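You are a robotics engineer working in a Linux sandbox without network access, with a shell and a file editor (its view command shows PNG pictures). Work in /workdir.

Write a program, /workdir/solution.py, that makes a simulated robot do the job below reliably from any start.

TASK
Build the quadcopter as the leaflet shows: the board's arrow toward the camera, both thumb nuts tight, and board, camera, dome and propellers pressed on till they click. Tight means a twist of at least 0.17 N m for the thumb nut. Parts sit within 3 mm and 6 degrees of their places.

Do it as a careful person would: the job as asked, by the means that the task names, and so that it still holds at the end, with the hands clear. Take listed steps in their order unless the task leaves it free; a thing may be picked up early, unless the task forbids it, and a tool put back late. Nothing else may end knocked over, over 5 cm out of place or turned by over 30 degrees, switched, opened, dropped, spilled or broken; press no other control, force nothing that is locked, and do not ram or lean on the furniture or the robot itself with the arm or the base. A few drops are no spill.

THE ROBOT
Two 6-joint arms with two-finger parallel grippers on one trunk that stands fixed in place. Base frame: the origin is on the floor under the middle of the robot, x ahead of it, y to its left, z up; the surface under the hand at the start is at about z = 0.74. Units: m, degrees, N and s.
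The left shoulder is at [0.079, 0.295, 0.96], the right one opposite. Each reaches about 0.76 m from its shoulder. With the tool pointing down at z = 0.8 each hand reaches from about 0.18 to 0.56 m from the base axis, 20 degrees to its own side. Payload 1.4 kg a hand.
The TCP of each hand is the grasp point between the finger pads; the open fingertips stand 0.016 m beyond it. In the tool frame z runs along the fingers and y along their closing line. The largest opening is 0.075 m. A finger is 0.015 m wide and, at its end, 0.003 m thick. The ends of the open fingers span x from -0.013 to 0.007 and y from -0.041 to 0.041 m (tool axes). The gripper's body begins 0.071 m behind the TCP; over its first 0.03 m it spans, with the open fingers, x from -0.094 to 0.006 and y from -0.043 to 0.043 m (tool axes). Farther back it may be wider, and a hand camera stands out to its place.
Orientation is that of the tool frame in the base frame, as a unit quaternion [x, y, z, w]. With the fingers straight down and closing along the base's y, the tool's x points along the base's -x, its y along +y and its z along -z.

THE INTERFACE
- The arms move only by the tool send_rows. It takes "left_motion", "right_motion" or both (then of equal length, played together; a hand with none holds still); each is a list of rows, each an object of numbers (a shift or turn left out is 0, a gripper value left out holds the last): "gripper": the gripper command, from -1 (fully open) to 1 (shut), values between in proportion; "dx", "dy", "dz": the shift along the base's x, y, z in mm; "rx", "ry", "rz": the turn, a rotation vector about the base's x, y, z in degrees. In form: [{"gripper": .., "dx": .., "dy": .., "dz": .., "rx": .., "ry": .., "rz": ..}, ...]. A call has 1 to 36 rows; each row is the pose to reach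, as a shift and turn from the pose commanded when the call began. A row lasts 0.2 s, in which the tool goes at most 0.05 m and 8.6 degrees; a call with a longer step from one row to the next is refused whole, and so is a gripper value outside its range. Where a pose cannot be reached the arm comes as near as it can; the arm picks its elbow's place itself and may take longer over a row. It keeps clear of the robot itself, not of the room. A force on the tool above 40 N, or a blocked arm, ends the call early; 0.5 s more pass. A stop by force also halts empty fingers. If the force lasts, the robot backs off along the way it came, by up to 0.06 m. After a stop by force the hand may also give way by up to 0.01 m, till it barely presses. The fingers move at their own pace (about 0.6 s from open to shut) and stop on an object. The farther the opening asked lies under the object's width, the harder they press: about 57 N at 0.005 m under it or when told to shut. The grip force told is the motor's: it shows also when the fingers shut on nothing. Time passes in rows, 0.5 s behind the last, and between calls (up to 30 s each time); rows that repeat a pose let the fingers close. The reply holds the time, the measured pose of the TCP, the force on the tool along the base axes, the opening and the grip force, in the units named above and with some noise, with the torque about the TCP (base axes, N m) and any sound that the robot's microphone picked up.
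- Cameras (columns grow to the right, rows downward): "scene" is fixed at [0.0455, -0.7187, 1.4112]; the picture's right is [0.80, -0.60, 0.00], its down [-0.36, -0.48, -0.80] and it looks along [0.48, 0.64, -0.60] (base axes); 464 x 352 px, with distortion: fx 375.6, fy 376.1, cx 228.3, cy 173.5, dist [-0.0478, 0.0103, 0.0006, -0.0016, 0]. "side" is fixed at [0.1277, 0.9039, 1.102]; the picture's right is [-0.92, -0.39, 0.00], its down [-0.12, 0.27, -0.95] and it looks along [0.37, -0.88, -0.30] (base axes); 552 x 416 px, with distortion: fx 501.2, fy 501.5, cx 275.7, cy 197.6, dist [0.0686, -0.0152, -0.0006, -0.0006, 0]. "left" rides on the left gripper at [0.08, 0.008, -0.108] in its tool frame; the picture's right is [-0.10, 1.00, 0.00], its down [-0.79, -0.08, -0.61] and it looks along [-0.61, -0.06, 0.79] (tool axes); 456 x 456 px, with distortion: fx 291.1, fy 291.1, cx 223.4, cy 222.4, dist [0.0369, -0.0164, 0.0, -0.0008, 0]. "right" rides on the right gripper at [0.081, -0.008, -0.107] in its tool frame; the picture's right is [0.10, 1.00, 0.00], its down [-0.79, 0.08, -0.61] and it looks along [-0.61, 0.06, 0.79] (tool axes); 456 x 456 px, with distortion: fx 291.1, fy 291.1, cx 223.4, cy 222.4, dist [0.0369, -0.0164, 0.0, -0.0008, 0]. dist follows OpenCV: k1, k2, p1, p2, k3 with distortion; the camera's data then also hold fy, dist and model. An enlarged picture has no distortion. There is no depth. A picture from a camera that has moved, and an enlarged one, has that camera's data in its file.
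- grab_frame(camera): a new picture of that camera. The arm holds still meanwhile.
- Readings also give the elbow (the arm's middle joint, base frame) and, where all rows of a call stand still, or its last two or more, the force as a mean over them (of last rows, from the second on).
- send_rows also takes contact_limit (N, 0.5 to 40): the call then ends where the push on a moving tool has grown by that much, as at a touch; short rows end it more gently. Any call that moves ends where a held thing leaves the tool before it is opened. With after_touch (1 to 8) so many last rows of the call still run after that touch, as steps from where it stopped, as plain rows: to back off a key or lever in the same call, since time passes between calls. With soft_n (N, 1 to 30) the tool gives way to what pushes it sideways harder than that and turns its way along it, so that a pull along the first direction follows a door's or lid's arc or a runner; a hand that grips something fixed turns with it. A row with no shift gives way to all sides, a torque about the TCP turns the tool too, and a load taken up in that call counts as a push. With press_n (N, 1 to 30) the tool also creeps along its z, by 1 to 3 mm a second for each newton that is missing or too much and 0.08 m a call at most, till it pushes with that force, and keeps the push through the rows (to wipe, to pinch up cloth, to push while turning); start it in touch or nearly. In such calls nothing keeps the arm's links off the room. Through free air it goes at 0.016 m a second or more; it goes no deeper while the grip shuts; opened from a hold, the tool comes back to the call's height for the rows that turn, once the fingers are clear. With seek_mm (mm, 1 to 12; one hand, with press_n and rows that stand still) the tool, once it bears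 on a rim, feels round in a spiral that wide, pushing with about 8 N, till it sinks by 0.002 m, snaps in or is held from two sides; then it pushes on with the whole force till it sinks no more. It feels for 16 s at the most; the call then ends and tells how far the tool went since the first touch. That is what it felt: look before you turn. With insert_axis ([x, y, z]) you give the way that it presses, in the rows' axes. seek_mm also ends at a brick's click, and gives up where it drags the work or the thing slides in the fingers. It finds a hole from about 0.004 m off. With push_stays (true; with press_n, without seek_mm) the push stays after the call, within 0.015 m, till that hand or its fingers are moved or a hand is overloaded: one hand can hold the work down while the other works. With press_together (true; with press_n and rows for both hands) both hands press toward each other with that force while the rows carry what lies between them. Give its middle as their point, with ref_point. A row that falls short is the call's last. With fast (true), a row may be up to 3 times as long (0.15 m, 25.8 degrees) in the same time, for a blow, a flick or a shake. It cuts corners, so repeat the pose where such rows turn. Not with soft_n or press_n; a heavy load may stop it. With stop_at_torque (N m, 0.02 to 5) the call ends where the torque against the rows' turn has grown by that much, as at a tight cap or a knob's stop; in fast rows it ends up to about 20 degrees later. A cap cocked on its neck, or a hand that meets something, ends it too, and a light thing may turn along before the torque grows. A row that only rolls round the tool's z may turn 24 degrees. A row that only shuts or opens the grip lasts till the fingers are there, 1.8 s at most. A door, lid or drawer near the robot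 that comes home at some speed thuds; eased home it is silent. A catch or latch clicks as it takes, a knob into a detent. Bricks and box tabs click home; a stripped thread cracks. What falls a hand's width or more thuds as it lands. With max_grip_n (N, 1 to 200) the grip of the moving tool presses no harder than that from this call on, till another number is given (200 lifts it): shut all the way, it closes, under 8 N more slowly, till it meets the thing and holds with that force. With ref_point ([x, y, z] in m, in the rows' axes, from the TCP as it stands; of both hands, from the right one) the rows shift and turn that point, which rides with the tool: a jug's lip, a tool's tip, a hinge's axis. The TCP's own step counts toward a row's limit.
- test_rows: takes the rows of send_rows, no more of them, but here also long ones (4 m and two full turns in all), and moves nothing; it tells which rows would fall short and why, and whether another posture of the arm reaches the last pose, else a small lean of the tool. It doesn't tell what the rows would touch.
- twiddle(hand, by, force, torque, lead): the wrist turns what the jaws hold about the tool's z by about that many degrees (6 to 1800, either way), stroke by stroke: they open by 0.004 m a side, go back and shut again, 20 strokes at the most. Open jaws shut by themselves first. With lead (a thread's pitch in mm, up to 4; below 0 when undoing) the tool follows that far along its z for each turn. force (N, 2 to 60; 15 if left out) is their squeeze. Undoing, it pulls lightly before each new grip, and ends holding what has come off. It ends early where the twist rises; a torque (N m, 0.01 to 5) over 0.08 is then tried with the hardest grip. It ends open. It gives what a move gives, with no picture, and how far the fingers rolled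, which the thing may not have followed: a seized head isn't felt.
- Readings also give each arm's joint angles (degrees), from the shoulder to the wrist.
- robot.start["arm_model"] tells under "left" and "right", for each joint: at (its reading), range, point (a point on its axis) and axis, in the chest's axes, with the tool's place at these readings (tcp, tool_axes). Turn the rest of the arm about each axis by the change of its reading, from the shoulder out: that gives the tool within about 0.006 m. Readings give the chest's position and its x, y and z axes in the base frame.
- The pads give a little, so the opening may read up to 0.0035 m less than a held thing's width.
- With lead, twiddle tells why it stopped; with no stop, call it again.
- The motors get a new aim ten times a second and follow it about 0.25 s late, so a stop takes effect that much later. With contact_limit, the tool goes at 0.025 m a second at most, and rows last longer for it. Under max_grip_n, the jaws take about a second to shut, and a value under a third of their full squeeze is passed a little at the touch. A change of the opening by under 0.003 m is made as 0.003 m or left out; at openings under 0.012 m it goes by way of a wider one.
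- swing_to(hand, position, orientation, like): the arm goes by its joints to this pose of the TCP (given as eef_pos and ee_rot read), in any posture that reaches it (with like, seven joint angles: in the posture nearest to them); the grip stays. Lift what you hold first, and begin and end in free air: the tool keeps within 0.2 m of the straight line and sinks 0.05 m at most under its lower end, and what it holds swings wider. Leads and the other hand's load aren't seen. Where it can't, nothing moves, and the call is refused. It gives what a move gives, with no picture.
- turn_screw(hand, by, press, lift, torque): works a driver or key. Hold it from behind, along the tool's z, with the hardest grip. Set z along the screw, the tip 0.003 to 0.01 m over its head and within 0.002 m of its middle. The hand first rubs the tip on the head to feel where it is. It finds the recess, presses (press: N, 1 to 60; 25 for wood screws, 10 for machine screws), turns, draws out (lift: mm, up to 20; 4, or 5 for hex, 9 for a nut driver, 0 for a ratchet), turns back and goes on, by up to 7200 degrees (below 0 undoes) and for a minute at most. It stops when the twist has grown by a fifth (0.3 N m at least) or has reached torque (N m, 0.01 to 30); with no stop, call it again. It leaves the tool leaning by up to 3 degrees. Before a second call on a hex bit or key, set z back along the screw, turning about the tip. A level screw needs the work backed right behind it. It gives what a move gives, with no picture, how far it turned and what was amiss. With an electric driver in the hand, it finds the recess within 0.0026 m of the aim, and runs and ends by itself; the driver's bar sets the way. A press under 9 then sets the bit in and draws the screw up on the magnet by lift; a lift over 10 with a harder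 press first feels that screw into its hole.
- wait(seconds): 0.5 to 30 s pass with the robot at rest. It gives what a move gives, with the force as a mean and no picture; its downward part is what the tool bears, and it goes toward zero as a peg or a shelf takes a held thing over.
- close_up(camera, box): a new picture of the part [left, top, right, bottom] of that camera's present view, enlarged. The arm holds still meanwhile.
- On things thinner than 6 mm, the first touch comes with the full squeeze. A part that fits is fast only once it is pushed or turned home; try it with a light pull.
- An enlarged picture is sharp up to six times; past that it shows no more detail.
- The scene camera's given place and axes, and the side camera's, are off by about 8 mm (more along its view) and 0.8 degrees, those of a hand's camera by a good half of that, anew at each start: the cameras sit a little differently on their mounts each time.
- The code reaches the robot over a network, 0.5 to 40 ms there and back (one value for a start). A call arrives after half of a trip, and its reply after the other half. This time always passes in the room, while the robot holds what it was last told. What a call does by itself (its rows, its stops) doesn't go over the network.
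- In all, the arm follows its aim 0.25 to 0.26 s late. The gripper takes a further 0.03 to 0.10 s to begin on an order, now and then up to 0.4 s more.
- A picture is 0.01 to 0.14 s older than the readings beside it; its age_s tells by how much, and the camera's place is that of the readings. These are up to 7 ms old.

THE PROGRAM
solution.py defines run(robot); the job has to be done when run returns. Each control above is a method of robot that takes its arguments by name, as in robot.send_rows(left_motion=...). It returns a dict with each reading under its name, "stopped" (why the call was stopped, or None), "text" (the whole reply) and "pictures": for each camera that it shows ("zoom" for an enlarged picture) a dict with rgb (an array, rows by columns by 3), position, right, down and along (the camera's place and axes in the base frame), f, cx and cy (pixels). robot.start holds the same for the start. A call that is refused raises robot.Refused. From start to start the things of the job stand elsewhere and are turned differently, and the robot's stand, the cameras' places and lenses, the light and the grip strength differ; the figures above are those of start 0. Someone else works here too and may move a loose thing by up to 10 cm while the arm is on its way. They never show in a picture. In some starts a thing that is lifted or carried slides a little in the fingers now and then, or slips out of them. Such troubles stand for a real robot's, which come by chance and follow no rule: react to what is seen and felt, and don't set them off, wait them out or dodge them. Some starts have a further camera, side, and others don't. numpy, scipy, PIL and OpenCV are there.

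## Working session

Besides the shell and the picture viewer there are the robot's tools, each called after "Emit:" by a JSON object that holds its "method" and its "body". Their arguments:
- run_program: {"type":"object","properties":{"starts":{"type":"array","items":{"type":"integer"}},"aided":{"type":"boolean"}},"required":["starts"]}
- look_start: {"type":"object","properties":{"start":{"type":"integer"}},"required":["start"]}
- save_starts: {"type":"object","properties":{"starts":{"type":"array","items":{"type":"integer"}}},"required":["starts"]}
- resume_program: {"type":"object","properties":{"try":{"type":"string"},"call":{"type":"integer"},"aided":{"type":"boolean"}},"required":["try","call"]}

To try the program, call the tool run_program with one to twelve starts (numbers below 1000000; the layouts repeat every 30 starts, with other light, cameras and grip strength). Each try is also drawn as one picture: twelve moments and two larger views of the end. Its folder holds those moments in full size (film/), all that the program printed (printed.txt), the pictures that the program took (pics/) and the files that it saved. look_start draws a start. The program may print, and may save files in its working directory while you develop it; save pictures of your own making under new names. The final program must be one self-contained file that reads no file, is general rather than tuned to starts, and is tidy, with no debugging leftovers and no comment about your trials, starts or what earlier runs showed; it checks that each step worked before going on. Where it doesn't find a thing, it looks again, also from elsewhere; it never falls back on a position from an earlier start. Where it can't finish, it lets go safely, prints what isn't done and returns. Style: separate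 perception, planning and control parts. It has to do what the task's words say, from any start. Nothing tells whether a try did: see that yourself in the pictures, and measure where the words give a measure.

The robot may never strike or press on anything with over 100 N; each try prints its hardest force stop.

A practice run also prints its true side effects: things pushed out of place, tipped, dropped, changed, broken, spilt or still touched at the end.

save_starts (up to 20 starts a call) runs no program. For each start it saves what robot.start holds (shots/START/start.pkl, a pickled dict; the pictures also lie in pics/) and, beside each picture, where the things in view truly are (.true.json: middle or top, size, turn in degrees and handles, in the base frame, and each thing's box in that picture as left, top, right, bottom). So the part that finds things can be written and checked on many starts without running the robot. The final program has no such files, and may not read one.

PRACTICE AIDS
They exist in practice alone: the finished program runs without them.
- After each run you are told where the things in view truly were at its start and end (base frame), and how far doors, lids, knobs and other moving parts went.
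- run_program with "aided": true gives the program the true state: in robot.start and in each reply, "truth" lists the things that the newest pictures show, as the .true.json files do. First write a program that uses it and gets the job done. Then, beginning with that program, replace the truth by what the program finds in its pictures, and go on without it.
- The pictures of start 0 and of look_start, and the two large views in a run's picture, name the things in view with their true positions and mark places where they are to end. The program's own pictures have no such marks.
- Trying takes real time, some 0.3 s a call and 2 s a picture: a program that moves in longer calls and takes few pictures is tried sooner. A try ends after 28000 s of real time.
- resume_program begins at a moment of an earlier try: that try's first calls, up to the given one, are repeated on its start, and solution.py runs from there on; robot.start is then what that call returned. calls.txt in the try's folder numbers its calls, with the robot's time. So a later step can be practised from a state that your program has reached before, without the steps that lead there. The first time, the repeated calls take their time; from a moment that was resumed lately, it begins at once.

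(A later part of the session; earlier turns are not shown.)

```bash
cd /workdir; ls; wc -l src/*.py; ls runs | tail -40; df -h /workdir | tail -1; cat dev/simall.sh; cat dev/simplan.py
```

```text
dev
pics
runs
shots
solution.py
src
start0
v
   109 src/a_geom.py
   172 src/b_solid.py
   121 src/c_parts.py
   179 src/d_fit.py
   125 src/e_kin.py
   139 src/f_belief.py
   365 src/g_scene.py
   577 src/h_plan.py
   159 src/i_hand.py
   538 src/j_job.py
     8 src/k_run.py
  2492 total
042_start143
042_start144
042_start146
043_start146
044_start136
044_start137
044_start141
044_start150
044_start151
044_start152
044_start154
044_start155
044_start157
044_start160
044_start173
044_start176
045_start153
045_start156
045_start158
045_start159
045_start161
045_start162
045_start163
045_start167
045_start172
045_start180
045_start187
045_start203
046_start164
046_start165
046_start166
046_start168
046_start169
046_start170
046_start171
046_start174
046_start175
046_start177
046_start186
046_start233
/dev/vda        252G   30G   53G  36% /
#!/bin/bash
# simall.sh : planner dry run on one snapshot of each of the 30 layouts
cd /workdir; export OMP_NUM_THREADS=1 OPENBLAS_NUM_THREADS=1; rm -f /tmp/sp_[ab]_*
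A="044_start150 044_start151 044_start152 031_start33 044_start154 044_start155 042_start126 044_start157 042_start128 042_start129 044_start160 031_start41 031_start42 041_start103 041_start104"
B="042_start135 044_start136 044_start137 041_start108 041_start109 042_start140 044_start141 041_start112 044_start173 042_start144 041_start115 044_start176 041_start117 042_start118 042_start119"
python3 dev/simplan.py a $A > /tmp/a.txt 2>&1 &
python3 dev/simplan.py b $B > /tmp/b.txt 2>&1; wait
cat /tmp/a.txt /tmp/b.txt | sed -E 's/RAKE (\w+) c([0-9]+) t[0-9]+ L([0-9]+) turn-?[0-9]+/R:\1\/\3/g; s/_start/:/' | cut -c1-${W:-230}
exec(open('/workdir/dev/lib.py').read())
def nudge(b,p,rng):
    P=b.planner; rel=P.room(p).relief.grown(.004)
    for _ in range(30):
        a=rng.uniform(0,6.28); T=pose(None,np.array([np.cos(a),np.sin(a),0])*rng.uniform(.04,.1))@p.T; f=apply(T,np.c_[footprint(p),np.zeros(len(footprint(p)))])
        if rel.under(f).max()<TABLE and P.unknown.under(f).max()<TABLE and min(length((h.linkage.foot-T[:3,3])[:2]) for h in b.hands)<max(.62,min(length((h.linkage.foot-p.T[:3,3])[:2]) for h in b.hands)): p.local=T; return True
def simulate(run,call=None,pics=None,quiet=False,seed=None):
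    rng=np.random.default_rng(seed); done=set()
    b=load(run,call)
    if run.startswith('041') and call is None: remap(b,'/workdir/runs/'+run)
    P=b.planner; sc=b.scene; out=[]; n=0; t0=time.time()
    for p in sc.those('unseen'): p.state='loose'; p.local=place(.33,-.48,TABLE,0)
    while b.left_to_do() and n<90:
        seats=b.left_to_do()[0]; n+=1
        placed=next((s for s in seats if s.part),None)
        if placed:
            if placed.kind=='nut':
                hand=b.hands[0] if placed.T[1,3]>sc.hub.T[1,3] else b.hands[1]
                if P.steadying(b.other(hand),placed.part.T[:3,3]) is None: out.append('NOHOLD')
                if not [h for h in range(180,-181,-5) if hand.gauge.margin(on_nut(placed.part,h))>4]: out.append('NOHEAD')
            placed.done=True; continue
        m=P.next_move(seats)
        if m is None:
            out.append(f'STUCK {seats[0]}'); 
            if pics is not None: pics.append(topview(b))
            break
        if seed is not None and id(m.part) not in done and rng.random()<.25:
            done.add(id(m.part))
            if nudge(b,m.part,rng): out.append('~'+m.part.kind); continue
        p=m.part; tilt=180-tilt_of(m.tool)
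        if m.stroke is not None:
            out.append(f'RAKE {p.kind} c{m.cost:.0f} t{tilt:.0f} L{length(m.stroke)*1e3:.0f} turn{yaw_of(inv(p.T)@m.goal):.0f}')
            if pics is not None: pics.append(topview(b,[(p.model,m.goal),(gripper_model(0),p.T@m.tool)]))
        elif not m.seat: out.append(f'{p.kind}>{tilt:.0f}')
        elif m.cost>7: out.append(f'{p.kind}!{m.cost:.0f}')
        if m.seat:
            s=m.seat; s.turn_like(m.goal); s.part=p; s.done=p.kind!='nut'; p.state='mounted'; p.parent=s.parent; p.local=s.local
        else: p.local=m.goal
    print(run,n,(P.site[:2,3]*1000).round(),f'{time.time()-t0:.0f}s',' '.join(out),flush=True); return b
if __name__=='__main__':
    pics=[]
    for r in sys.argv[2:]: simulate(r,pics=pics,seed=(int(os.environ['SEED'])*1000+int(r.split('start')[1])) if 'SEED' in os.environ else None)
    for i,p in enumerate(pics): cv2.imwrite(f'/tmp/sp_{sys.argv[1]}_{i}.png',p)
```

```bash
cd /workdir; cat src/h_plan.py
```

```text
# ======================================================================================
# Planning: grips, room for the gripper, and places on the table
# ======================================================================================

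# How high over its seat a part first meets its fit, and how high it rests until it is fastened (mm).
FITS = {'camera': (4.5, 1.5), 'board': (4.5, 1.3), 'arm': (11, 0), 'plate': (18.3, 0.5), 'nut': (14.3, 6),
        'guard': (19.5, 0), 'prop': (8, 1.5), 'battery': (13, 0), 'dome': (7, 1.5)}
CLICKING = ('camera', 'board', 'prop', 'dome')


class Seat:
    """A place that the leaflet shows for a part: a pose on the hub, or on the part in another seat."""

    def __init__(self, base, kind, colour, x=0.0, y=0.0, z=0.0, yaw=0.0):
        self.base, self.kind, self.colour = base, kind, colour
        self.local = place(yaw=yaw) @ place(x * MM, y * MM, z * MM)
        self.entry, self.rest = np.array(FITS[kind]) * MM
        self.part, self.done = None, False

    def __str__(self):
        return f'{self.colour} {self.kind}'

    @property
    def parent(self):
        return self.base.part if isinstance(self.base, Seat) else self.base

    @property
    def T(self):
        return self.parent.T @ self.local

    def poses(self):
        """All poses of a part that fill this seat."""
        return [self.T @ place(yaw=yaw) for yaw in range(0, 360, PERIODS.get(self.kind, 360) or 30)]

    def turn_like(self, goal):
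        """Of the poses that fill this seat, settles on the one that is turned most like a goal."""
        self.local = inv(self.parent.T) @ min(self.poses(), key=lambda T: abs(wrap(yaw_of(inv(T) @ goal))))

    def is_filled(self, off):
        """Whether a part that lies off this seat by a twist is in it, fastened or not."""
        turned = abs(off[5]) if PERIODS.get(self.kind, 360) and self.kind != 'prop' else 0
        return (length(off[:2]) < 2.5 * MM and off[2] < 2 * MM + (0 if self.done else self.rest)
                and max(length(off[3:5]), turned) < 5 * DEG)


def leaflet(hub):
    """The seats, step by step. The hub's camera is toward its -y, and the board's arrow toward the board's -y."""
    arms = {yaw: Seat(hub, 'arm', colour, REACH, yaw=yaw) for yaw, colour in ARM_COLOURS.items()}
    plate = Seat(hub, 'plate', 'black', 0, 0, BEAM)
    return [[Seat(hub, 'camera', 'red', 0, SOCKET_AT, DECK)], [Seat(hub, 'board', 'green', 0, 0, DECK)],
            list(arms.values()),
            [plate],
            [Seat(hub, 'nut', 'purple', side * STUD, 0, PLATE) for side in (-1, 1)],
            [Seat(arm, 'guard', 'yellow', 0, 0, BEAM) for arm in arms.values()],
            [Seat(arm, 'prop', PROP_COLOURS[yaw], 0, 0, MOTOR) for yaw, arm in arms.items()],
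            [Seat(plate, 'battery', 'teal', 0, 0, PLATE - BEAM)], [Seat(hub, 'dome', 'white', 0, MAST_AT, MAST)]]


ANY = tuple(range(0, 360, 15))
TILTS = (-10, 0, 8, 16, 24, 32, 40, 48)
# Where a part may be pinched: the middle and the fingertips' height (mm), the width (mm), the headings, and a cost.
HOLDS = {
    'hub': [((0, MAST_AT, 30), 11.8, ANY, 0)],
    'camera': [((0, 0, 8), 22, (90, 270), 0), ((0, -5.5, 6), 29, (0, 180), 3)],
    'board': [((0, 0, 6.2), 36, (0, 90, 180, 270), 0)],
    'arm': [((-52, 0, 13), 16, (0, 180), 0), ((0, 0, 26.5), 27.9, ANY, 0.5)],
    'plate': [((0, 0, 7), 44.2, (90, 270), 0)],
    'nut': [((0, 0, 9), 24.6, ANY, 0)],
    'guard': [((0, 0, 2.5), 39.2, ANY, 0), ((0, 0, 6.5), 39.2, ANY, 1.5)],
    'prop': [((0, 0, 3), 15, ANY, 0), ((0, 0, 9.8), 15, ANY, 3)],
    'battery': [((0, 0, 15), 36.7, (90, 270), 0)],
    'dome': [((0, 0, 2.5), 34.1, ANY, 0)],
}
# Where a part that lies on its side may also be pinched between its top and its bottom: the middle and the width (mm).
HOLDS_ACROSS = {'arm': [((-40, 0, 12.2), 24.4)], 'battery': [((-13, 0, 15), 30), ((13, 0, 15), 30)],
                'camera': [((0, 0, 12), 24)], 'nut': [((0, 0, 10.5), 21)], 'prop': [((0, 0, 8), 16)],
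                'dome': [((0, 0, 8), 16)], 'board': [((0, 0, 6), 12)]}
# The turns of the tool (degrees) with which a part may be set down on an edge, to drop onto its base when let go.
SLANTS = [(0, pitch, 0) for pitch in (0, -6, 6, -12, 12, -20, 20, -30, 30)] + [(-35, 0, 0), (35, 0, 0)]
PINCH = np.array([1, 0, 10]) * MM
FINGERTIP = np.array([(6.8, 0, 15), (5.1, 0, 16), (-3.3, 0, 16), (-5.4, 0, 15)]) * MM
# The room left beside each finger when taking a part, and when letting it go.
TAKE_GAP, LEAVE_GAP = 6 * MM, 4 * MM
NUT_OPENING = 0.036


def gripper_points():
    """Points along the edges of the shut gripper and of its camera, and how each moves with the opening."""
    camera, rails = box(74, 103, -20, 20, -137, -105, 'black'), box(-94, 7, -52, 52, -71, -58, 'black')
    model = Model([Solid(solid.rings, solid.colour) for solid in gripper_solids(0) + [camera, rails]])
    points, slides = [], []
    for a, b in model.edges[:, :2]:
        solid = np.searchsorted(model.first_corner, a, side='right') - 1
        hull, ends = model.hulls(model.corners)[solid], model.corners[[a, b]]
        finger, count = abs(hull[:, 1].mean()) > 0.5 * MM and np.ptp(hull[:, 1]) < 30 * MM, length(ends[1] - ends[0])
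        points.append(np.linspace(*ends, int(count / (4 * MM if ends[0, 2] > -30 * MM else 10 * MM)) + 2))
        slides.append(np.full(len(points[-1]), np.sign(hull[:, 1].mean()) / 2 if finger else 0.0))
    points, slides = np.vstack(points), np.concatenate(slides)
    keep = np.unique(np.c_[np.rint(points / (2 * MM)), slides], axis=0, return_index=True)[1]
    return points[keep], np.outer(slides[keep], (0, 1, 0))


GRIPPER_POINTS, GRIPPER_SLIDES = gripper_points()


def gripper_cloud(tools, openings):
    """The gripper's points at each of many tool poses."""
    points = GRIPPER_POINTS + GRIPPER_SLIDES * np.reshape(openings, (-1, 1, 1))
    return points @ tools[:, :3, :3].transpose(0, 2, 1) + tools[:, None, :3, 3]


def holding_down(hand):
    """The pose on the hub at which a hand's shut fingertips hold it down, leaning out of the other hand's way."""
    spot = np.array([-22 * hand.side, MAST_AT, DECK]) * MM
    return pose(rz(90 - 10 * hand.side) @ rx(-47 * hand.side) @ DOWN, spot) @ place(z=-16 * MM)


class Relief:
    """The heights of some bodies on a grid: what is met by anything that comes straight down."""

    def __init__(self, bodies, corner, size, cell, floor):
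        self.corner, self.cell = np.array(corner[:2]), cell
        self.heights = np.full([int(s / cell) for s in size], floor, np.float32)
        hulls = [hull for model, T in bodies for hull in model.hulls(apply(T, model.corners))]
        for hull in sorted(hulls, key=lambda h: h[:, 2].max()):
            cells = np.rint((hull[:, :2] - self.corner)[:, ::-1] / cell * 16).astype(np.int32)
            cv2.fillConvexPoly(self.heights, cv2.convexHull(cells), float(hull[:, 2].max()), shift=4)

    @classmethod
    def of_table(cls, bodies):
        return cls(bodies, GRID[0, 0], np.array(GRID.shape[:2]) * CELL + 1e-6, CELL / 2, TABLE - 3 * MM)

    def grown(self, by):
        wider = copy.copy(self)
        wider.heights = cv2.dilate(self.heights, disc(round(by / self.cell)))
        return wider

    def under(self, points):
        cells = np.rint((points[..., :2] - self.corner) / self.cell).astype(int)
        return self.heights[tuple(np.clip(cells[..., k], 0, self.heights.shape[k] - 1) for k in (0, 1))]

    def clearance(self, clouds):
        return (clouds[..., 2] - self.under(clouds)).min(axis=-1)


def steepness(tools):
    """The whole degrees by which each tool points away from straight down."""
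    return np.rint(np.degrees(np.arccos(np.clip(-tools[:, 2, 2], -1, 1))))


def upright_holds(kind):
    """Tool poses on a part that stands upright, with their widths and costs."""
    for (point, width, headings, cost), tilt in itertools.product(HOLDS[kind], TILTS):
        for heading in headings:
            R = aimed((0, 0, 0), heading, tilt)[:3, :3]
            offset = np.r_[(R @ PINCH)[:2], (FINGERTIP @ R[2]).min()]
            yield pose(R, np.array(point) * MM - offset), width * MM, cost + (tilt < 0)


def fallen_holds(kind):
    """Tool poses on a part from all round, with their widths and costs."""
    pinches = [(place(*np.add(point, (0, 0, up)) * MM, heading), width, cost)
               for point, width, headings, cost in HOLDS[kind] for heading in headings for up in (4, 8)]
    pinches += [(pose(rx(side), np.array(point) * MM), width, 0)
                for point, width in HOLDS_ACROSS.get(kind, ()) for side in (-90, 90)]
    for (T, width, cost), pitch in itertools.product(pinches, range(0, 360, 10)):
        yield T @ pose(ry(pitch)) @ pose(None, -PINCH), width * MM, cost


class Grips:
    """Ways to hold a part: the tool's poses in its frame on taking it and on leaving it, the widths and the costs."""

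    def __init__(self, model, picks, widths, costs, tools=None):
        self.model, self.picks, self.widths, self.costs = model, np.array(picks), np.array(widths), np.array(costs)
        self.tools = self.picks if tools is None else tools

    @classmethod
    def of_loose(cls, part, holds, lie):
        """Those holds at which the open fingers come straight down past the part itself when it lies so."""
        lie, grips = pose(lie[:3, :3]), cls(part.model, *zip(*holds))
        grips = grips.only(steepness(lie @ grips.picks) < 55)
        grips.costs = grips.costs + steepness(lie @ grips.picks) / 12
        own = Relief([(part.model, lie)], (-0.12, -0.12), (0.24, 0.24), 0.5 * MM, -1.0).grown(1.5 * MM)
        return grips.only(np.all([own.clearance(gripper_cloud(lie @ grips.picks, grips.widths + 2 * gap)) > 1 * MM
                                  for gap in (3 * MM, TAKE_GAP)], axis=0))

    @classmethod
    def of_held(cls, part):
        return cls(part.model, [inv(part.local)], [part.parent.opening], [0.0])

    def only(self, keep):
        return Grips(self.model, self.picks[keep], self.widths[keep], self.costs[keep], self.tools[keep])

    def slanted(self, lie):
        """These grips at each slant that keeps the gripper over the table while it leaves the part to lie so."""
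        lie, n = pose(lie[:3, :3]), len(self.picks)
        grips, floor = self.only(np.tile(np.arange(n), len(SLANTS))), apply(lie, self.model.corners)[:, 2].min()
        tools = lie @ grips.picks @ np.repeat([pose(turn(np.array(slant) * DEG)) for slant in SLANTS], n, axis=0)
        poses = tools @ np.linalg.inv(grips.picks)
        tools[:, 2, 3] += floor - (poses[:, 2, :3] @ self.model.corners.T).min(axis=1) - poses[:, 2, 3]
        grips.tools = inv(lie) @ tools
        grips.costs = grips.costs + np.repeat(np.linalg.norm(SLANTS, axis=1), n) / 3 + steepness(tools) / 24
        grips = grips.only(steepness(tools) < 65)
        return grips.only(gripper_cloud(lie @ grips.tools, grips.widths + 2 * LEAVE_GAP)[..., 2].min(axis=1) > floor - 3 * MM)


class Room:
    """Rates tool poses by the arm's reach and by how near the gripper comes to things."""

    def __init__(self, bodies, unknown, least):
        self.relief, self.least = Relief.of_table(bodies), least
        self.margins = [self.relief.grown(by * MM) for by in (2, 6, 10)]
        self.unknown = unknown

    def costs(self, hand, tools, openings):
        """The cost of coming straight down to each pose; infinite where that can't be done."""
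        tools, openings = tools.reshape(-1, 4, 4), np.broadcast_to(openings, tools.shape[:-2]).ravel()
        margin = np.minimum(hand.gauge.margin(tools), hand.gauge.margin(raised(tools, 0.07)))
        costs, within = np.full(len(tools), np.inf), np.nonzero(margin > 0)[0]
        clouds = gripper_cloud(tools[within], openings[within])
        tight = [relief.clearance(clouds) < self.least for relief in self.margins]
        trunk = np.any((clouds[..., 0] < 0.15) & (np.abs(clouds[..., 1]) < 0.2), axis=1)
        unknown = np.mean(clouds[..., 2] < self.unknown.under(clouds), axis=1)
        roll = np.abs(hand.linkage.solve(tools[within])[:, 5])
        costs[within] = np.where(tight[0] | trunk, np.inf, 2.5 * tight[1] + tight[2] + 8 * np.sqrt(unknown)
                                 + 0.15 * np.maximum(12 - margin[within], 0) + (roll / 110) ** 2)
        return costs


class Move:
    """Which hand takes which part with which grip, and the pose that it brings it to.

    A move with a seat mounts the part there; one with a stroke rakes it over the table by that shift of the hand.
    """

    def __init__(self, cost, hand, part, tool, width, goal, stroke=None):
        self.cost, self.hand, self.part, self.tool, self.width, self.goal = cost, hand, part, tool, width, goal
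        self.seat, self.stroke = None, stroke


def footprint(part, lie):
    """Points that cover the outline of a part from above when it lies so."""
    own = Relief([(part.model, lie)], (-0.12, -0.12), (0.24, 0.24), 1 * MM, -1.0)
    return np.unique(np.rint((np.argwhere(own.heights > 0) * own.cell + own.corner) / (4 * MM)), axis=0) * 4 * MM


def hooks(part, toward):
    """Poses at which the shut fingertips stand behind an edge of a part, the spots that they catch, and a cost."""
    own, heading = Relief.of_table([(part.model, part.T)]), math.degrees(math.atan2(-toward[1], -toward[0]))
    own.heights = np.maximum(own.heights, TABLE + 0.5 * MM)
    near, far, fingers = own.grown(2 * MM), own.grown(4 * MM), GRIPPER_POINTS[GRIPPER_POINTS[:, 2] > -40 * MM]
    steps, across = np.arange(-0.08, 0.08, 0.004), np.cross(toward, (0, 0, 1))
    shifts = np.array([pose(None, (x, y, 0)) for x in steps for y in steps])
    for roll, tilt in itertools.product((0, 90, -90), (24, 32, 40, 46, 52, 58)):
        tools = shifts @ aimed(part.middle, heading, tilt) @ place(yaw=roll)
        tools[:, 2, 3] += 1 * MM - far.clearance(fingers @ tools[0, :3, :3].T + tools[:, None, :3, 3])
        drawn = fingers @ tools[0, :3, :3].T + tools[:, None, :3, 3] + 0.018 * toward
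        depths = -np.max([near.clearance(drawn + aside * MM * across) for aside in (-10, -5, 0, 5, 10)], axis=0)
        for k in np.nonzero(depths > 3 * MM)[0]:
            spot = drawn[k, np.argmax(near.under(drawn[k]) - drawn[k, :, 2])]
            yield tools[k], spot, tilt / 12 + 400 * max(8 * MM - depths[k], 0) + 100 * (drawn[k, :, 2].min() - TABLE)


def slide(part, spot, step):
    """The poses that a part takes on the table while a spot of it is drawn along, step by step."""
    T, local, corners = part.T, apply(inv(part.T), spot), part.model.corners[:, :2]
    for count in itertools.count(1):
        lever = T[:2, :2] @ (local[:2] - corners.mean(axis=0))
        yaw = (lever[0] * step[1] - lever[1] * step[0]) / (corners.var(axis=0).sum() + lever @ lever)
        T = place(*(spot + count * step)[:2], TABLE, yaw_of(T) + yaw / DEG) @ place(*-local[:2])
        yield T


# The rough shape of the finished quadcopter.
FINISHED = Model([prism(circle(0, 0, 75), 0, 65, 'grey'),
                  *[prism(circle(REACH, 0, 60), 0, 57, 'grey').turned(yaw) for yaw in ARM_COLOURS]])
< truncated lines 277-343 >
..."""Whether the hand of a move can still come down on its part."""
        room, opening = self.room(move.part, 0), move.width + 2 * TAKE_GAP - 2 * MM
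        return np.isfinite(room.costs(move.hand, (move.part.T @ move.tool)[None], opening)[0])

    def can_leave(self, move, goal):
        """Suits a move to how its part now lies in the fingers, and tells whether there is room at the goal."""
        room = self.room(move.part)
        held = self._takes(room, move.part, None if move.seat else goal)[0]
        costs = held.costs + room.costs(move.hand, goal @ held.tools, held.widths + 2 * LEAVE_GAP - 2 * MM)
        if not np.isfinite(costs).any():
            return False
        move.tool = held.tools[np.argmin(costs)]
        return not self.blockers(move.part, goal)

    def blockers(self, part, goal):
        """The loose parts that lie where a part is to go."""
        needed = Relief.of_table([(part.model, goal)]).grown(4 * MM)
        return [other for other in self.in_zone(needed) if other is not part]

    def under_holder(self, move):
        """The loose parts that are in the way of the other hand when it holds the hub down for a move."""
        holder = next(hand for hand in self.scene.hands if hand is not move.hand)
        cloud = gripper_cloud((self.scene.hub.T @ holding_down(holder))[None], 0)
        return [part for part in self.scene.those('loose') if part.kind not in ('hub', 'camera')
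                and Relief.of_table([(part.model, part.T)]).grown(10 * MM).clearance(cloud)[0] < 6 * MM]

    def steadying(self, hand, spot):
        """The best grip of a mounted motor that leaves room for the other hand to turn above a spot; or None."""
        grips, moves = self.grips['arm'], []
        openings = grips.widths + 2 * TAKE_GAP
        for arm in self.scene.those('mounted', 'arm'):
            clouds = gripper_cloud(arm.T @ grips.tools, openings)
            apart = np.linalg.norm(clouds[..., :2] - spot[:2], axis=2) + np.maximum(TABLE + 0.1 - clouds[..., 2], 0)
            costs = grips.costs / 2 + self.room(arm).costs(hand, arm.T @ grips.tools, openings)
            costs += np.where(apart.min(axis=1) > 0.115, 150 * np.maximum(0.14 - apart.min(axis=1), 0), np.inf)
            k = np.argmin(costs)
            moves.append(Move(costs[k], hand, arm, grips.tools[k], grips.widths[k], arm.T))
        return min((move for move in moves if np.isfinite(move.cost)), key=lambda move: move.cost, default=None)

    def pushing(self, part):
        """The best way to set the shut fingertips on top of a part; or None."""
        top = (0, 0, part.model.corners[:, 2].max())
        tools = np.array([aimed(top, heading) @ place(-PINCH[0], 0, -16 * MM) for heading in ANY])
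        room = self.room(part)
        moves = [Move(cost, hand, part, tool, 0, part.T) for hand in self.scene.hands
                 for cost, tool in zip(room.costs(hand, part.T @ tools, 0), tools) if np.isfinite(cost)]
        return min(moves, key=lambda move: move.cost, default=None)

    def onward(self, hand, seats):
        """Where to go with a part that is still held after a setback: on to its place if it can, else aside."""
        part, hub, move = hand.held, self.scene.hub, None
        hand.balks += 1
        if hub.state != 'unseen' and hand.balks < 3:
            move = (self.direct(hub, [self.site], 50) if part is hub else
                    self._seating([(seat, part) for seat in seats if str(seat) == str(part) and not seat.part], 26))
        return move or self.aside(part)

    def clear(self, parts, lane=None):
        """A move that sets one of some parts aside, and not into a lane; or None."""
        return next(filter(None, (self.aside(part, lane=lane) for part in parts)), None)

    def rake(self, part):
        """The best stroke of the shut fingertips that draws a part to where it can be gripped; or None."""
        room, grips, moves = self.room(part), self.grips[part.kind], []
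        anyhow = {hand: grips.costs for hand in self.scene.hands}
        for hand in self.scene.hands:
            toward, best = unit((hand.linkage.foot - part.middle) * (1, 1, 0)), {}
            found = [hook for hook in hooks(part, toward) if hand.gauge.margin(hook[0]) > 0]
            costs = room.costs(hand, np.array([tool for tool, _, _ in found]), 0) if found else []
            for (tool, spot, own_cost), cost in zip(found, costs):
                key = tuple(np.rint(spot[:2] / 0.01))
                cost += own_cost + self._shunned(hand, part, inv(part.T) @ tool)
                if cost < best.get(key, (np.inf,))[0]:
                    best[key] = cost, tool, spot
            for cost, tool, spot in best.values():
                for count, T in zip(range(1, 10), slide(part, spot, 0.01 * toward)):
                    stroke, corners = (0.01 * count + 0.007) * toward, apply(T, part.model.corners)
                    if (room.margins[1].under(corners).max() > TABLE or abs(yaw_of(inv(part.T) @ T)) > 40
                            or np.isinf(room.costs(hand, pose(None, stroke) @ tool, 0)[0])):
                        break
                    taking = self._cheapest(room, T @ grips.tools, grips.widths + 2 * TAKE_GAP, anyhow)[0]
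                    moves.append(Move(cost + 0.1 * count + taking, hand, part, inv(part.T) @ tool, 0, T, stroke))
        return min((move for move in moves if np.isfinite(move.cost)), key=lambda move: move.cost, default=None)

    def uncover(self, part):
        """A move toward getting at a part that can't be gripped: it clears the lane before it, or rakes it nearer."""
        offset = min((hand.linkage.foot - part.middle for hand in self.scene.hands), key=length)
        lane = Relief.of_table([(Model([box(-50, 190, -65, 65, 0, 90, 'grey')]),
                                 place(*part.middle[:2], TABLE, math.degrees(math.atan2(offset[1], offset[0]))))])
        others = sorted((other for other in self.in_zone(lane) if other is not part),
                        key=lambda other: length(other.middle - part.middle))
        tools = raised(part.T @ self.grips[part.kind].tools, 0.07)
        if part.fallen:
            return self.clear(others, lane)
        if max(hand.gauge.margin(tools).max() for hand in self.scene.hands) > 3:
            return self.clear(others, lane) or self.rake(part)
        return self.rake(part) or self.clear(others, lane)

    def site_move(self):
        """The next move toward having the hub on its site."""
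        hub = self.scene.hub
        return (self.clear(self.in_zone(self.zone(self.site, 95))) or self.direct(hub, [self.site], 24)
                or self.direct(hub, [self.site], 48) or self.clear(self.in_zone(self.zone(self.site)))
                or self.aside(hub, [self.site], 48) or self.uncover(hub))

    def next_move(self, seats):
        """The best move that fills one of the seats, or else one that prepares for it; None if there is neither."""
        hub, site = self.scene.hub, self.site if self.site is not None else self.choose_site()
        move = self.clear([part for part in self.scene.parts if part.askew and part is not hub])
        if move:
            return move
        off_site = length(hub.T[:2, 3] - site[:2, 3]) > 0.015 or abs(wrap(yaw_of(inv(site) @ hub.T))) > 8
        if not self.scene.those('mounted', 'arm') and (off_site or self.overhang(hub.T, 6) > self.overhang(site, 12)):
            return self.site_move()
        self.site = hub.T
        pairs = [(seat, part) for seat in seats for part in self.scene.those('loose', seat.kind, seat.colour)]
        in_the_way = self.in_zone(self.zone(self.scene.hub.T))
        if seats[0].kind not in ('camera', 'board'):
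            far = self.cut_off()
            move = (self.clear([part for part in in_the_way if part.kind != seats[0].kind] + far)
                    or next(filter(None, map(self.uncover, far)), None))
            if move:
                return move
        for steepest in (16, 24):
            move = self._seating(pairs, steepest)
            if move:
                return move.part.kind == 'camera' and self.clear(self.under_holder(move)) or move
            for part in in_the_way + [part for _, part in pairs]:
                goals = [T for seat, same in pairs if same is part for T in seat.poses()[:4]]
                move = self.aside(part, goals, steepest)
                if move:
                    return move
        return next(filter(None, (self.uncover(part) for part in dict.fromkeys(part for _, part in pairs))), None)

    def _seating(self, pairs, steepest):
        """The best move of a part straight into a seat, among some pairs of a seat and a part; or None."""
        moves = []
        for seat, part in pairs:
            move = None if self.blockers(part, seat.T) else self.direct(part, seat.poses(), steepest, seat.parent)
            if move:
                move.seat = seat
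                moves.append(move)
        return min(moves, key=lambda move: move.cost, default=None)

    def zone(self, site, radius=None):
        """A relief of the room that the quadcopter needs at a site; with a radius, of that for the hub alone."""
        solids = [prism(circle(0, 0, radius or 105), 0, 90, 'grey')]
        if radius is None:
            solids += [prism(circle(REACH, 0, 72), 0, 90, 'grey').turned(yaw) for yaw in ARM_COLOURS]
        return Relief.of_table([(Model(solids), site)])

    def in_zone(self, zone):
        return [part for part in self.scene.those('loose') if part.kind != 'hub'
                and zone.under(apply(part.T, part.model.corners)).max() > TABLE]

    def overhang(self, site, radius):
        """The share of some circles (mm) round the motors that is not over the bare table with the hub at a site."""
        rims = [(x * MM, y * MM, 0) for motor in circle(0, 0, REACH, 4, 45) for x, y in circle(*motor, radius, 12)]
        return np.mean(self.unknown.under(apply(site, rims)) > TABLE)

    def choose_site(self):
        """A place for the hub, near the robot with its mast away from it, for which little must be cleared.

        The arms rest on the pods under their motors, so these have to stand on the table.
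        """
        def cost(site):
            return (len(self.in_zone(self.zone(site))) + len(self.in_zone(self.zone(site, 95))) + 20 * abs(site[1, 3])
                    + (site[0, 3] / 0.355) ** 10 + 300 * self.overhang(site, 14) + 10 * self.overhang(site, 25))

        self.site = min((place(x, y, TABLE, -90) for x in np.arange(0.355, 0.43, 0.01)
                         for y in (-0.04, -0.02, 0, 0.02, 0.04)), key=cost)
        return self.site

    def aside(self, part, goals=(), steepest=0, lane=None):
        """The best move of a part to a free place off the site, from which it can then go on to one of the goals.

        A fallen part is stood up there if that can be done, and else laid on a side from which it can be done next.
        """
        room, grips, hands = self.room(part), self.grips[part.kind], self.scene.hands
        onward = {hand: grips.costs for hand in hands}
        if len(goals) and not part.fallen:
            costs = np.where(steepness(grips.tools) <= steepest, grips.costs, np.inf)
            onward = {hand: costs + np.min([room.costs(hand, goal @ grips.tools, grips.widths + 2 * LEAVE_GAP)
                                            for goal in goals], axis=0) for hand in hands}
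        move = self._lay(room, part, part.lies[0], lane, grips, onward)
        for lie in part.lies[1:-1] if part.fallen or part.state == 'held' else ():
            if move is None:
                grips = Grips.of_loose(part, fallen_holds(part.kind), lie).slanted(part.lies[0])
                move = self._lay(room, part, lie, lane, grips, {hand: grips.costs for hand in hands})
        return move

    def _places(self, room, part, lie, lane):
        """The poses in which a part may lie free of other things, the best first, and their costs."""
        taken = (room.relief.heights > TABLE) | (self.zone(self.site).heights > TABLE)
        taken |= cv2.resize(self.unknown.heights, taken.shape[::-1], interpolation=cv2.INTER_NEAREST) > TABLE
        if lane is not None:
            taken |= lane.heights > TABLE
        space = copy.copy(room.relief)
        space.heights = cv2.distanceTransform((~taken).astype(np.uint8), cv2.DIST_L2, 3) * space.cell
        yaws = range(0, 360, 30 if part.period or part.fallen or part.state == 'held' else 360)
        spots = np.reshape([place(x, y, TABLE, yaw) for x in np.arange(0.23, 0.6, 0.02) for y in np.arange(-0.54, 0.55, 0.02)
                            if space.under(np.array([x, y])) > 0.02 for yaw in yaws], (-1, 4, 4))
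        gaps = space.under(footprint(part, lie) @ spots[:, :2, :2].transpose(0, 2, 1) + spots[:, None, :2, 3]).min(axis=1)
        costs = 60 * np.maximum(0.035 - gaps, 0) + 2 * np.linalg.norm(spots[:, :2, 3] - part.T[:2, 3], axis=1)
        for failure in self.failures:
            costs += 4 * (np.linalg.norm(spots[:, :2, 3] - failure.goal[:2, 3], axis=1) < 0.03)
        order = np.array([k for k in np.argsort(costs) if gaps[k] > 0.008], int)
        return spots[order] @ lie, costs[order]

    def _lay(self, room, part, lie, lane, grips, onward):
        """The best move of a part to a free place, given the grips for taking it again and what they cost from then on."""
        later = room if part.kind == 'hub' else self.room(part, more=[(FINISHED, self.site)])
        (held, takes), (spots, crowding) = self._takes(room, part, lie), self._places(room, part, lie, lane)
        reached, best = np.zeros(len(spots), bool), None
        for hand, costs in takes.items():
            for k in [k for k in np.argsort(costs)[:24] if np.isfinite(costs[k])]:
                reached |= hand.gauge.margin(spots @ held.tools[k]) > 5
        for index in np.nonzero(reached)[0][:400] if len(grips.picks) else ():
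            cost, hand, k = self._cheapest(room, spots[index] @ held.tools, held.widths + 2 * LEAVE_GAP, takes)
            cost += crowding[index]
            if cost < (best.cost if best else np.inf):
                cost += self._cheapest(later, spots[index] @ grips.picks, grips.widths + 2 * TAKE_GAP, onward)[0]
                if cost < (best.cost if best else np.inf):
                    best = Move(cost, hand, part, held.picks[k], held.widths[k], spots[index])
        return best

    @staticmethod
    def _cheapest(room, tools, openings, other_costs):
        """The least cost of some tool poses, given what each costs elsewhere, with its hand and its index."""
        options = []
        for hand, before in other_costs.items():
            ks = np.argsort(np.where(hand.gauge.margin(tools) > 0, before, np.inf))[:8]
            total = before[ks] + room.costs(hand, tools[ks], openings[ks])
            options.append((total.min(), hand, ks[np.argmin(total)]))
        return min(options, key=lambda option: option[0])
```

```bash
cd /workdir; sed -n 275,346p src/h_plan.py; cat src/f_belief.py
```

```text
FINISHED = Model([prism(circle(0, 0, 75), 0, 65, 'grey'),
                  *[prism(circle(REACH, 0, 60), 0, 57, 'grey').turned(yaw) for yaw in ARM_COLOURS]])


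class Planner:
    """Chooses the moves that fill the seats, and those that make way for them; it shuns what has failed before."""

    def __init__(self, scene):
        self.scene, self.site, self.failures = scene, None, []
        self.grips = {kind: Grips.of_loose(part, upright_holds(kind), np.eye(4))
                      for kind, part in {part.kind: part for part in scene.parts}.items()}
        # Wherever the table is not known to be bare, a thing may stand on it.
        self.unknown = Relief([], GRID[0, 0], np.array(GRID.shape[:2]) * CELL + 1e-6, CELL, 0)
        self.unknown.heights[~scene.bare] = TABLE + 0.13

    def room(self, without, least=2 * MM, more=()):
        """The room among all parts but one, and more bodies. A grip that is already taken needs less clearance."""
        parts = [p for p in self.scene.parts if p.root.state == 'loose' and not (p is without or p.rides_on(without))]
        bodies = [(p.model, p.T) for p in parts] + list(more)
        return Room(bodies, self.unknown, -0.5 * MM if without.state == 'held' else least)

    def cut_off(self):
        """The loose parts that would be out of the hands' reach behind the finished quadcopter, the nearest first."""
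        room, parts = Room([(FINISHED, self.site)], self.unknown, 2 * MM), []
        for part in sorted(self.scene.those('loose'), key=lambda part: part.T[0, 3]):
            if part.T[0, 3] > self.site[0, 3] + 0.1 and part.kind != 'hub':
                if min(costs.min() for costs in self._takes(room, part)[1].values()) > 15:
                    parts.append(part)
        return parts

    def _takes(self, room, part, lie=None):
        """The grips that a part may be held with, to be seated or else to be left in a lie, and each hand's costs."""
        if part.state == 'held':
            grips = Grips.of_held(part) if lie is None else Grips.of_held(part).slanted(lie)
            return grips, {part.parent: grips.costs}
        grips = self.grips[part.kind]
        if part.fallen and lie is not None:
            grips = Grips.of_loose(part, fallen_holds(part.kind), part.T).slanted(lie)
        return grips, {hand: grips.costs + room.costs(hand, part.T @ grips.picks, grips.widths + 2 * TAKE_GAP)
                       + self._shunned(hand, part, grips.picks) for hand in self.scene.hands}

    def _shunned(self, hand, part, tools):
        """The cost of tool poses on a part for being like those with which a hand has failed there."""
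        return sum(1.5 * (np.sum(tools[..., :3, :3] * failure.tool[:3, :3], axis=(-2, -1)) > 2.97)
                   for failure in self.failures if failure.part is part and failure.hand is hand)

    def direct(self, part, goals, steepest, watched=None):
        """The best move of a part to any of some poses, with the tool tilted by no more than steepest; or None.

        A part that is to be watched on the way should lie neither beyond the hand's camera nor behind the fingers.
        """
        room, best = self.room(part), None
        grips, hands = self._takes(room, part)
        for hand, takes in hands.items():
            usable = np.nonzero(np.isfinite(takes) & (steepness(grips.tools) <= steepest))[0]
            usable = usable[np.argsort(takes[usable])[:60]]
            for goal in goals if len(usable) else ():
                tools = goal @ grips.tools[usable]
                costs = takes[usable] + room.costs(hand, tools, grips.widths[usable] + 2 * LEAVE_GAP)
                if watched:
                    ahead = np.sum((watched.T[:3, 3] - tools[:, :3, 3]) * tools[:, :3, 0], axis=1)
                    costs += np.maximum(np.where(ahead > 0, 150, 30) * (np.abs(ahead) - 0.07), 0)
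                k = usable[np.argmin(costs)]
                if costs.min() < (best.cost if best else np.inf):
                    best = Move(costs.min(), hand, part, grips.tools[k], grips.widths[k], goal)
        return best

    def can_take(self, move):
        """Whether the hand of a move can still come down on its part."""
        room, opening = self.room(move.part, 0), move.width + 2 * TAKE_GAP - 2 * MM
        return np.isfinite(room.costs(move.hand, (move.part.T @ move.tool)[None], opening)[0])

# ======================================================================================
# Perception: what is believed about the parts and the arms
# ======================================================================================

SOLIDS = {'hub': hub_solids, 'camera': camera_solids, 'board': board_solids, 'arm': arm_solids, 'plate': plate_solids,
          'nut': nut_solids, 'guard': guard_solids, 'prop': prop_solids, 'battery': battery_solids, 'dome': dome_solids}
KIT = [('hub', 'grey', 1), ('plate', 'black', 1), ('battery', 'teal', 1), ('arm', 'red', 2), ('arm', 'white', 2),
       ('guard', 'yellow', 4), ('prop', 'blue', 2), ('prop', 'orange', 2), ('board', 'green', 1), ('camera', 'red', 1),
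       ('nut', 'purple', 2), ('dome', 'white', 1)]
# The turn after which a part looks the same again; 0 for round ones.
PERIODS = {'plate': 180, 'battery': 180, 'prop': 180, 'nut': 0, 'dome': 0}


def lies_of(model, period):
    """The ways in which a model may lie at z = 0: upright, on a side that does not leave it too high, upside down."""
    sides = {0: [rx(90)], 180: [rx(90), ry(90)]}.get(period, [rx(90), rx(-90), ry(90), ry(-90)])
    turns = [np.eye(3), *[R for R in sides if np.ptp(model.corners @ R[2]) < 0.045], rx(180)]
    return [pose(R, (0, 0, -(model.corners @ R[2]).min())) for R in turns]


class Part:
    """A piece of the kit. It is 'unseen', 'loose' on the table, 'held' by a hand, or 'mounted' on another part."""

    def __init__(self, kind, colour):
        self.kind, self.colour, self.period = kind, colour, PERIODS.get(kind, 360)
        self.model = Model(SOLIDS[kind](colour))
        self.lies = lies_of(self.model, self.period)
        self.state, self.parent, self.local, self.sought = 'unseen', None, None, False

    def __str__(self):
        return f'{self.colour} {self.kind}'

    @property
    def T(self):
        return self.local if self.parent is None else self.parent.T @ self.local

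    @property
    def middle(self):
        return apply(self.T, (self.model.corners.min(axis=0) + self.model.corners.max(axis=0)) / 2)

    @property
    def root(self):
        return self.parent.root if isinstance(self.parent, Part) else self

    @property
    def askew(self):
        """Whether it is loose, but does not stand upright on the table."""
        return self.state == 'loose' and (tilt_of(self.local) > 1 or self.local[2, 3] > TABLE + 1 * MM)

    @property
    def fallen(self):
        return self.state == 'loose' and tilt_of(self.local) > 20

    def lie_at(self, T):
        """Notes where it lies loose; if that is nearly upright on the table, it is taken to be so exactly."""
        upright = tilt_of(T) < 5 and T[2, 3] < TABLE + 5 * MM
        self.state, self.parent, self.local = 'loose', None, place(*T[:2, 3], TABLE, yaw_of(T)) if upright else T

    def rides_on(self, other):
        return self.parent is other or (isinstance(self.parent, Part) and self.parent.rides_on(other))


class Belief:
    """A Kalman filter over both arms' errors and over each part's shift and turn on what carries it.

    A part that lies askew has more freedom than that, and is simply taken to be where it was last seen.
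    """

    def __init__(self, hands, parts):
        sizes = [len(Gauge.DOUBT)] * len(hands) + [3] * len(parts)
        ends = np.cumsum(sizes)
        self.span = {thing: np.arange(end - size, end) for thing, size, end in zip([*hands, *parts], sizes, ends)}
        self.P = np.diag(np.r_[np.tile(Gauge.DOUBT, len(hands)), np.zeros(3 * len(parts))] ** 2)
        self.last = {hand: hand.angles for hand in hands}

    def forget(self, part, shift_mm, turn_deg):
        """Drops what is known of a part's place, but for the given doubt."""
        self.P[self.span[part], :] = self.P[:, self.span[part]] = 0
        self.doubt(part, shift_mm, turn_deg)

    def doubt(self, part, shift_mm, turn_deg):
        span = self.span[part]
        self.P[span, span] += np.array([shift_mm * MM, shift_mm * MM, turn_deg * DEG]) ** 2

    def note_move(self, hand):
        """Lets the passing part of an arm's error fade as its joints move."""
        travel = length(hand.angles - self.last[hand])
        if travel > 0.05:
            kept, play = 0.85 * math.exp(-travel / 20), self.span[hand][Gauge.PLAY]
            hand.gauge.error[Gauge.PLAY] *= kept
            self.P[play, :] *= kept
            self.P[:, play] *= kept
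            self.P[play, play] += (1 - kept ** 2) * Gauge.DOUBT[Gauge.PLAY] ** 2
            self.P[self.span[hand], self.span[hand]] += (0.01 * Gauge.DOUBT) ** 2 * min(1.0, travel / 30)
            self.last[hand] = hand.angles

    def _slopes(self, hand, part):
        """A part's pose in a hand's camera, and its twist there for each entry of the state."""
        tool, arm = hand.gauge.truly(hand.angles)
        T, slopes, link = part.T, np.zeros((6, len(self.P))), part
        slopes[:, self.span[hand]] = -adjoint(inv(T) @ tool) @ arm
        while link is not None:
            slopes[:, self.span[link]] = adjoint(inv(T) @ link.T @ pose(link.local[:3, :3].T))[:, [0, 1, 5]]
            link = link.parent
        return inv(tool @ hand.mount) @ T, slopes

    def expect(self, hand, part):
        """Where a hand's camera should see a part, and the covariance of that."""
        T, slopes = self._slopes(hand, part)
        return T, slopes @ self.P @ slopes.T + (spread(2, 3) if part.askew else spread(0.3, 0.3))

    def _weigh(self, hand, part, fit):
        T, slopes = self._slopes(hand, part)
        covariance = np.linalg.inv(fit.information + np.linalg.inv(spread(100, 60)))
        miss = twist_of(inv(T) @ fit.T) + covariance @ fit.pull
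        noise = 4 * covariance + spread(0.25, (0.4, 0.4, 0.3 if part.period else 180))
        return miss, slopes, slopes @ self.P @ slopes.T + noise + spread(2, 3) * part.askew

    def surprise(self, hand, part, fit):
        """The squared Mahalanobis distance of a fit from what was expected."""
        miss, _, total = self._weigh(hand, part, fit)
        return float(miss @ np.linalg.solve(total, miss))

    def update(self, hand, part, fit):
        if part.askew:
            part.lie_at(hand.T @ hand.mount @ fit.T)
            self.forget(part, 2, 3)
            return
        miss, slopes, total = self._weigh(hand, part, fit)
        total = total * max(1.0, miss @ np.linalg.solve(total, miss) / 12)
        gain = np.linalg.solve(total, slopes @ self.P).T
        step, shrink = gain @ miss, gain @ slopes @ self.P
        self.P -= (shrink + shrink.T) / 2
        for thing, span in self.span.items():
            if not isinstance(thing, Part):
                thing.gauge.error += step[span]
            elif thing.state in ('loose', 'mounted'):
                dx, dy, yaw = step[span]
                thing.local = pose(turn([0, 0, yaw]) @ thing.local[:3, :3], thing.local[:3, 3] + (dx, dy, 0))
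```

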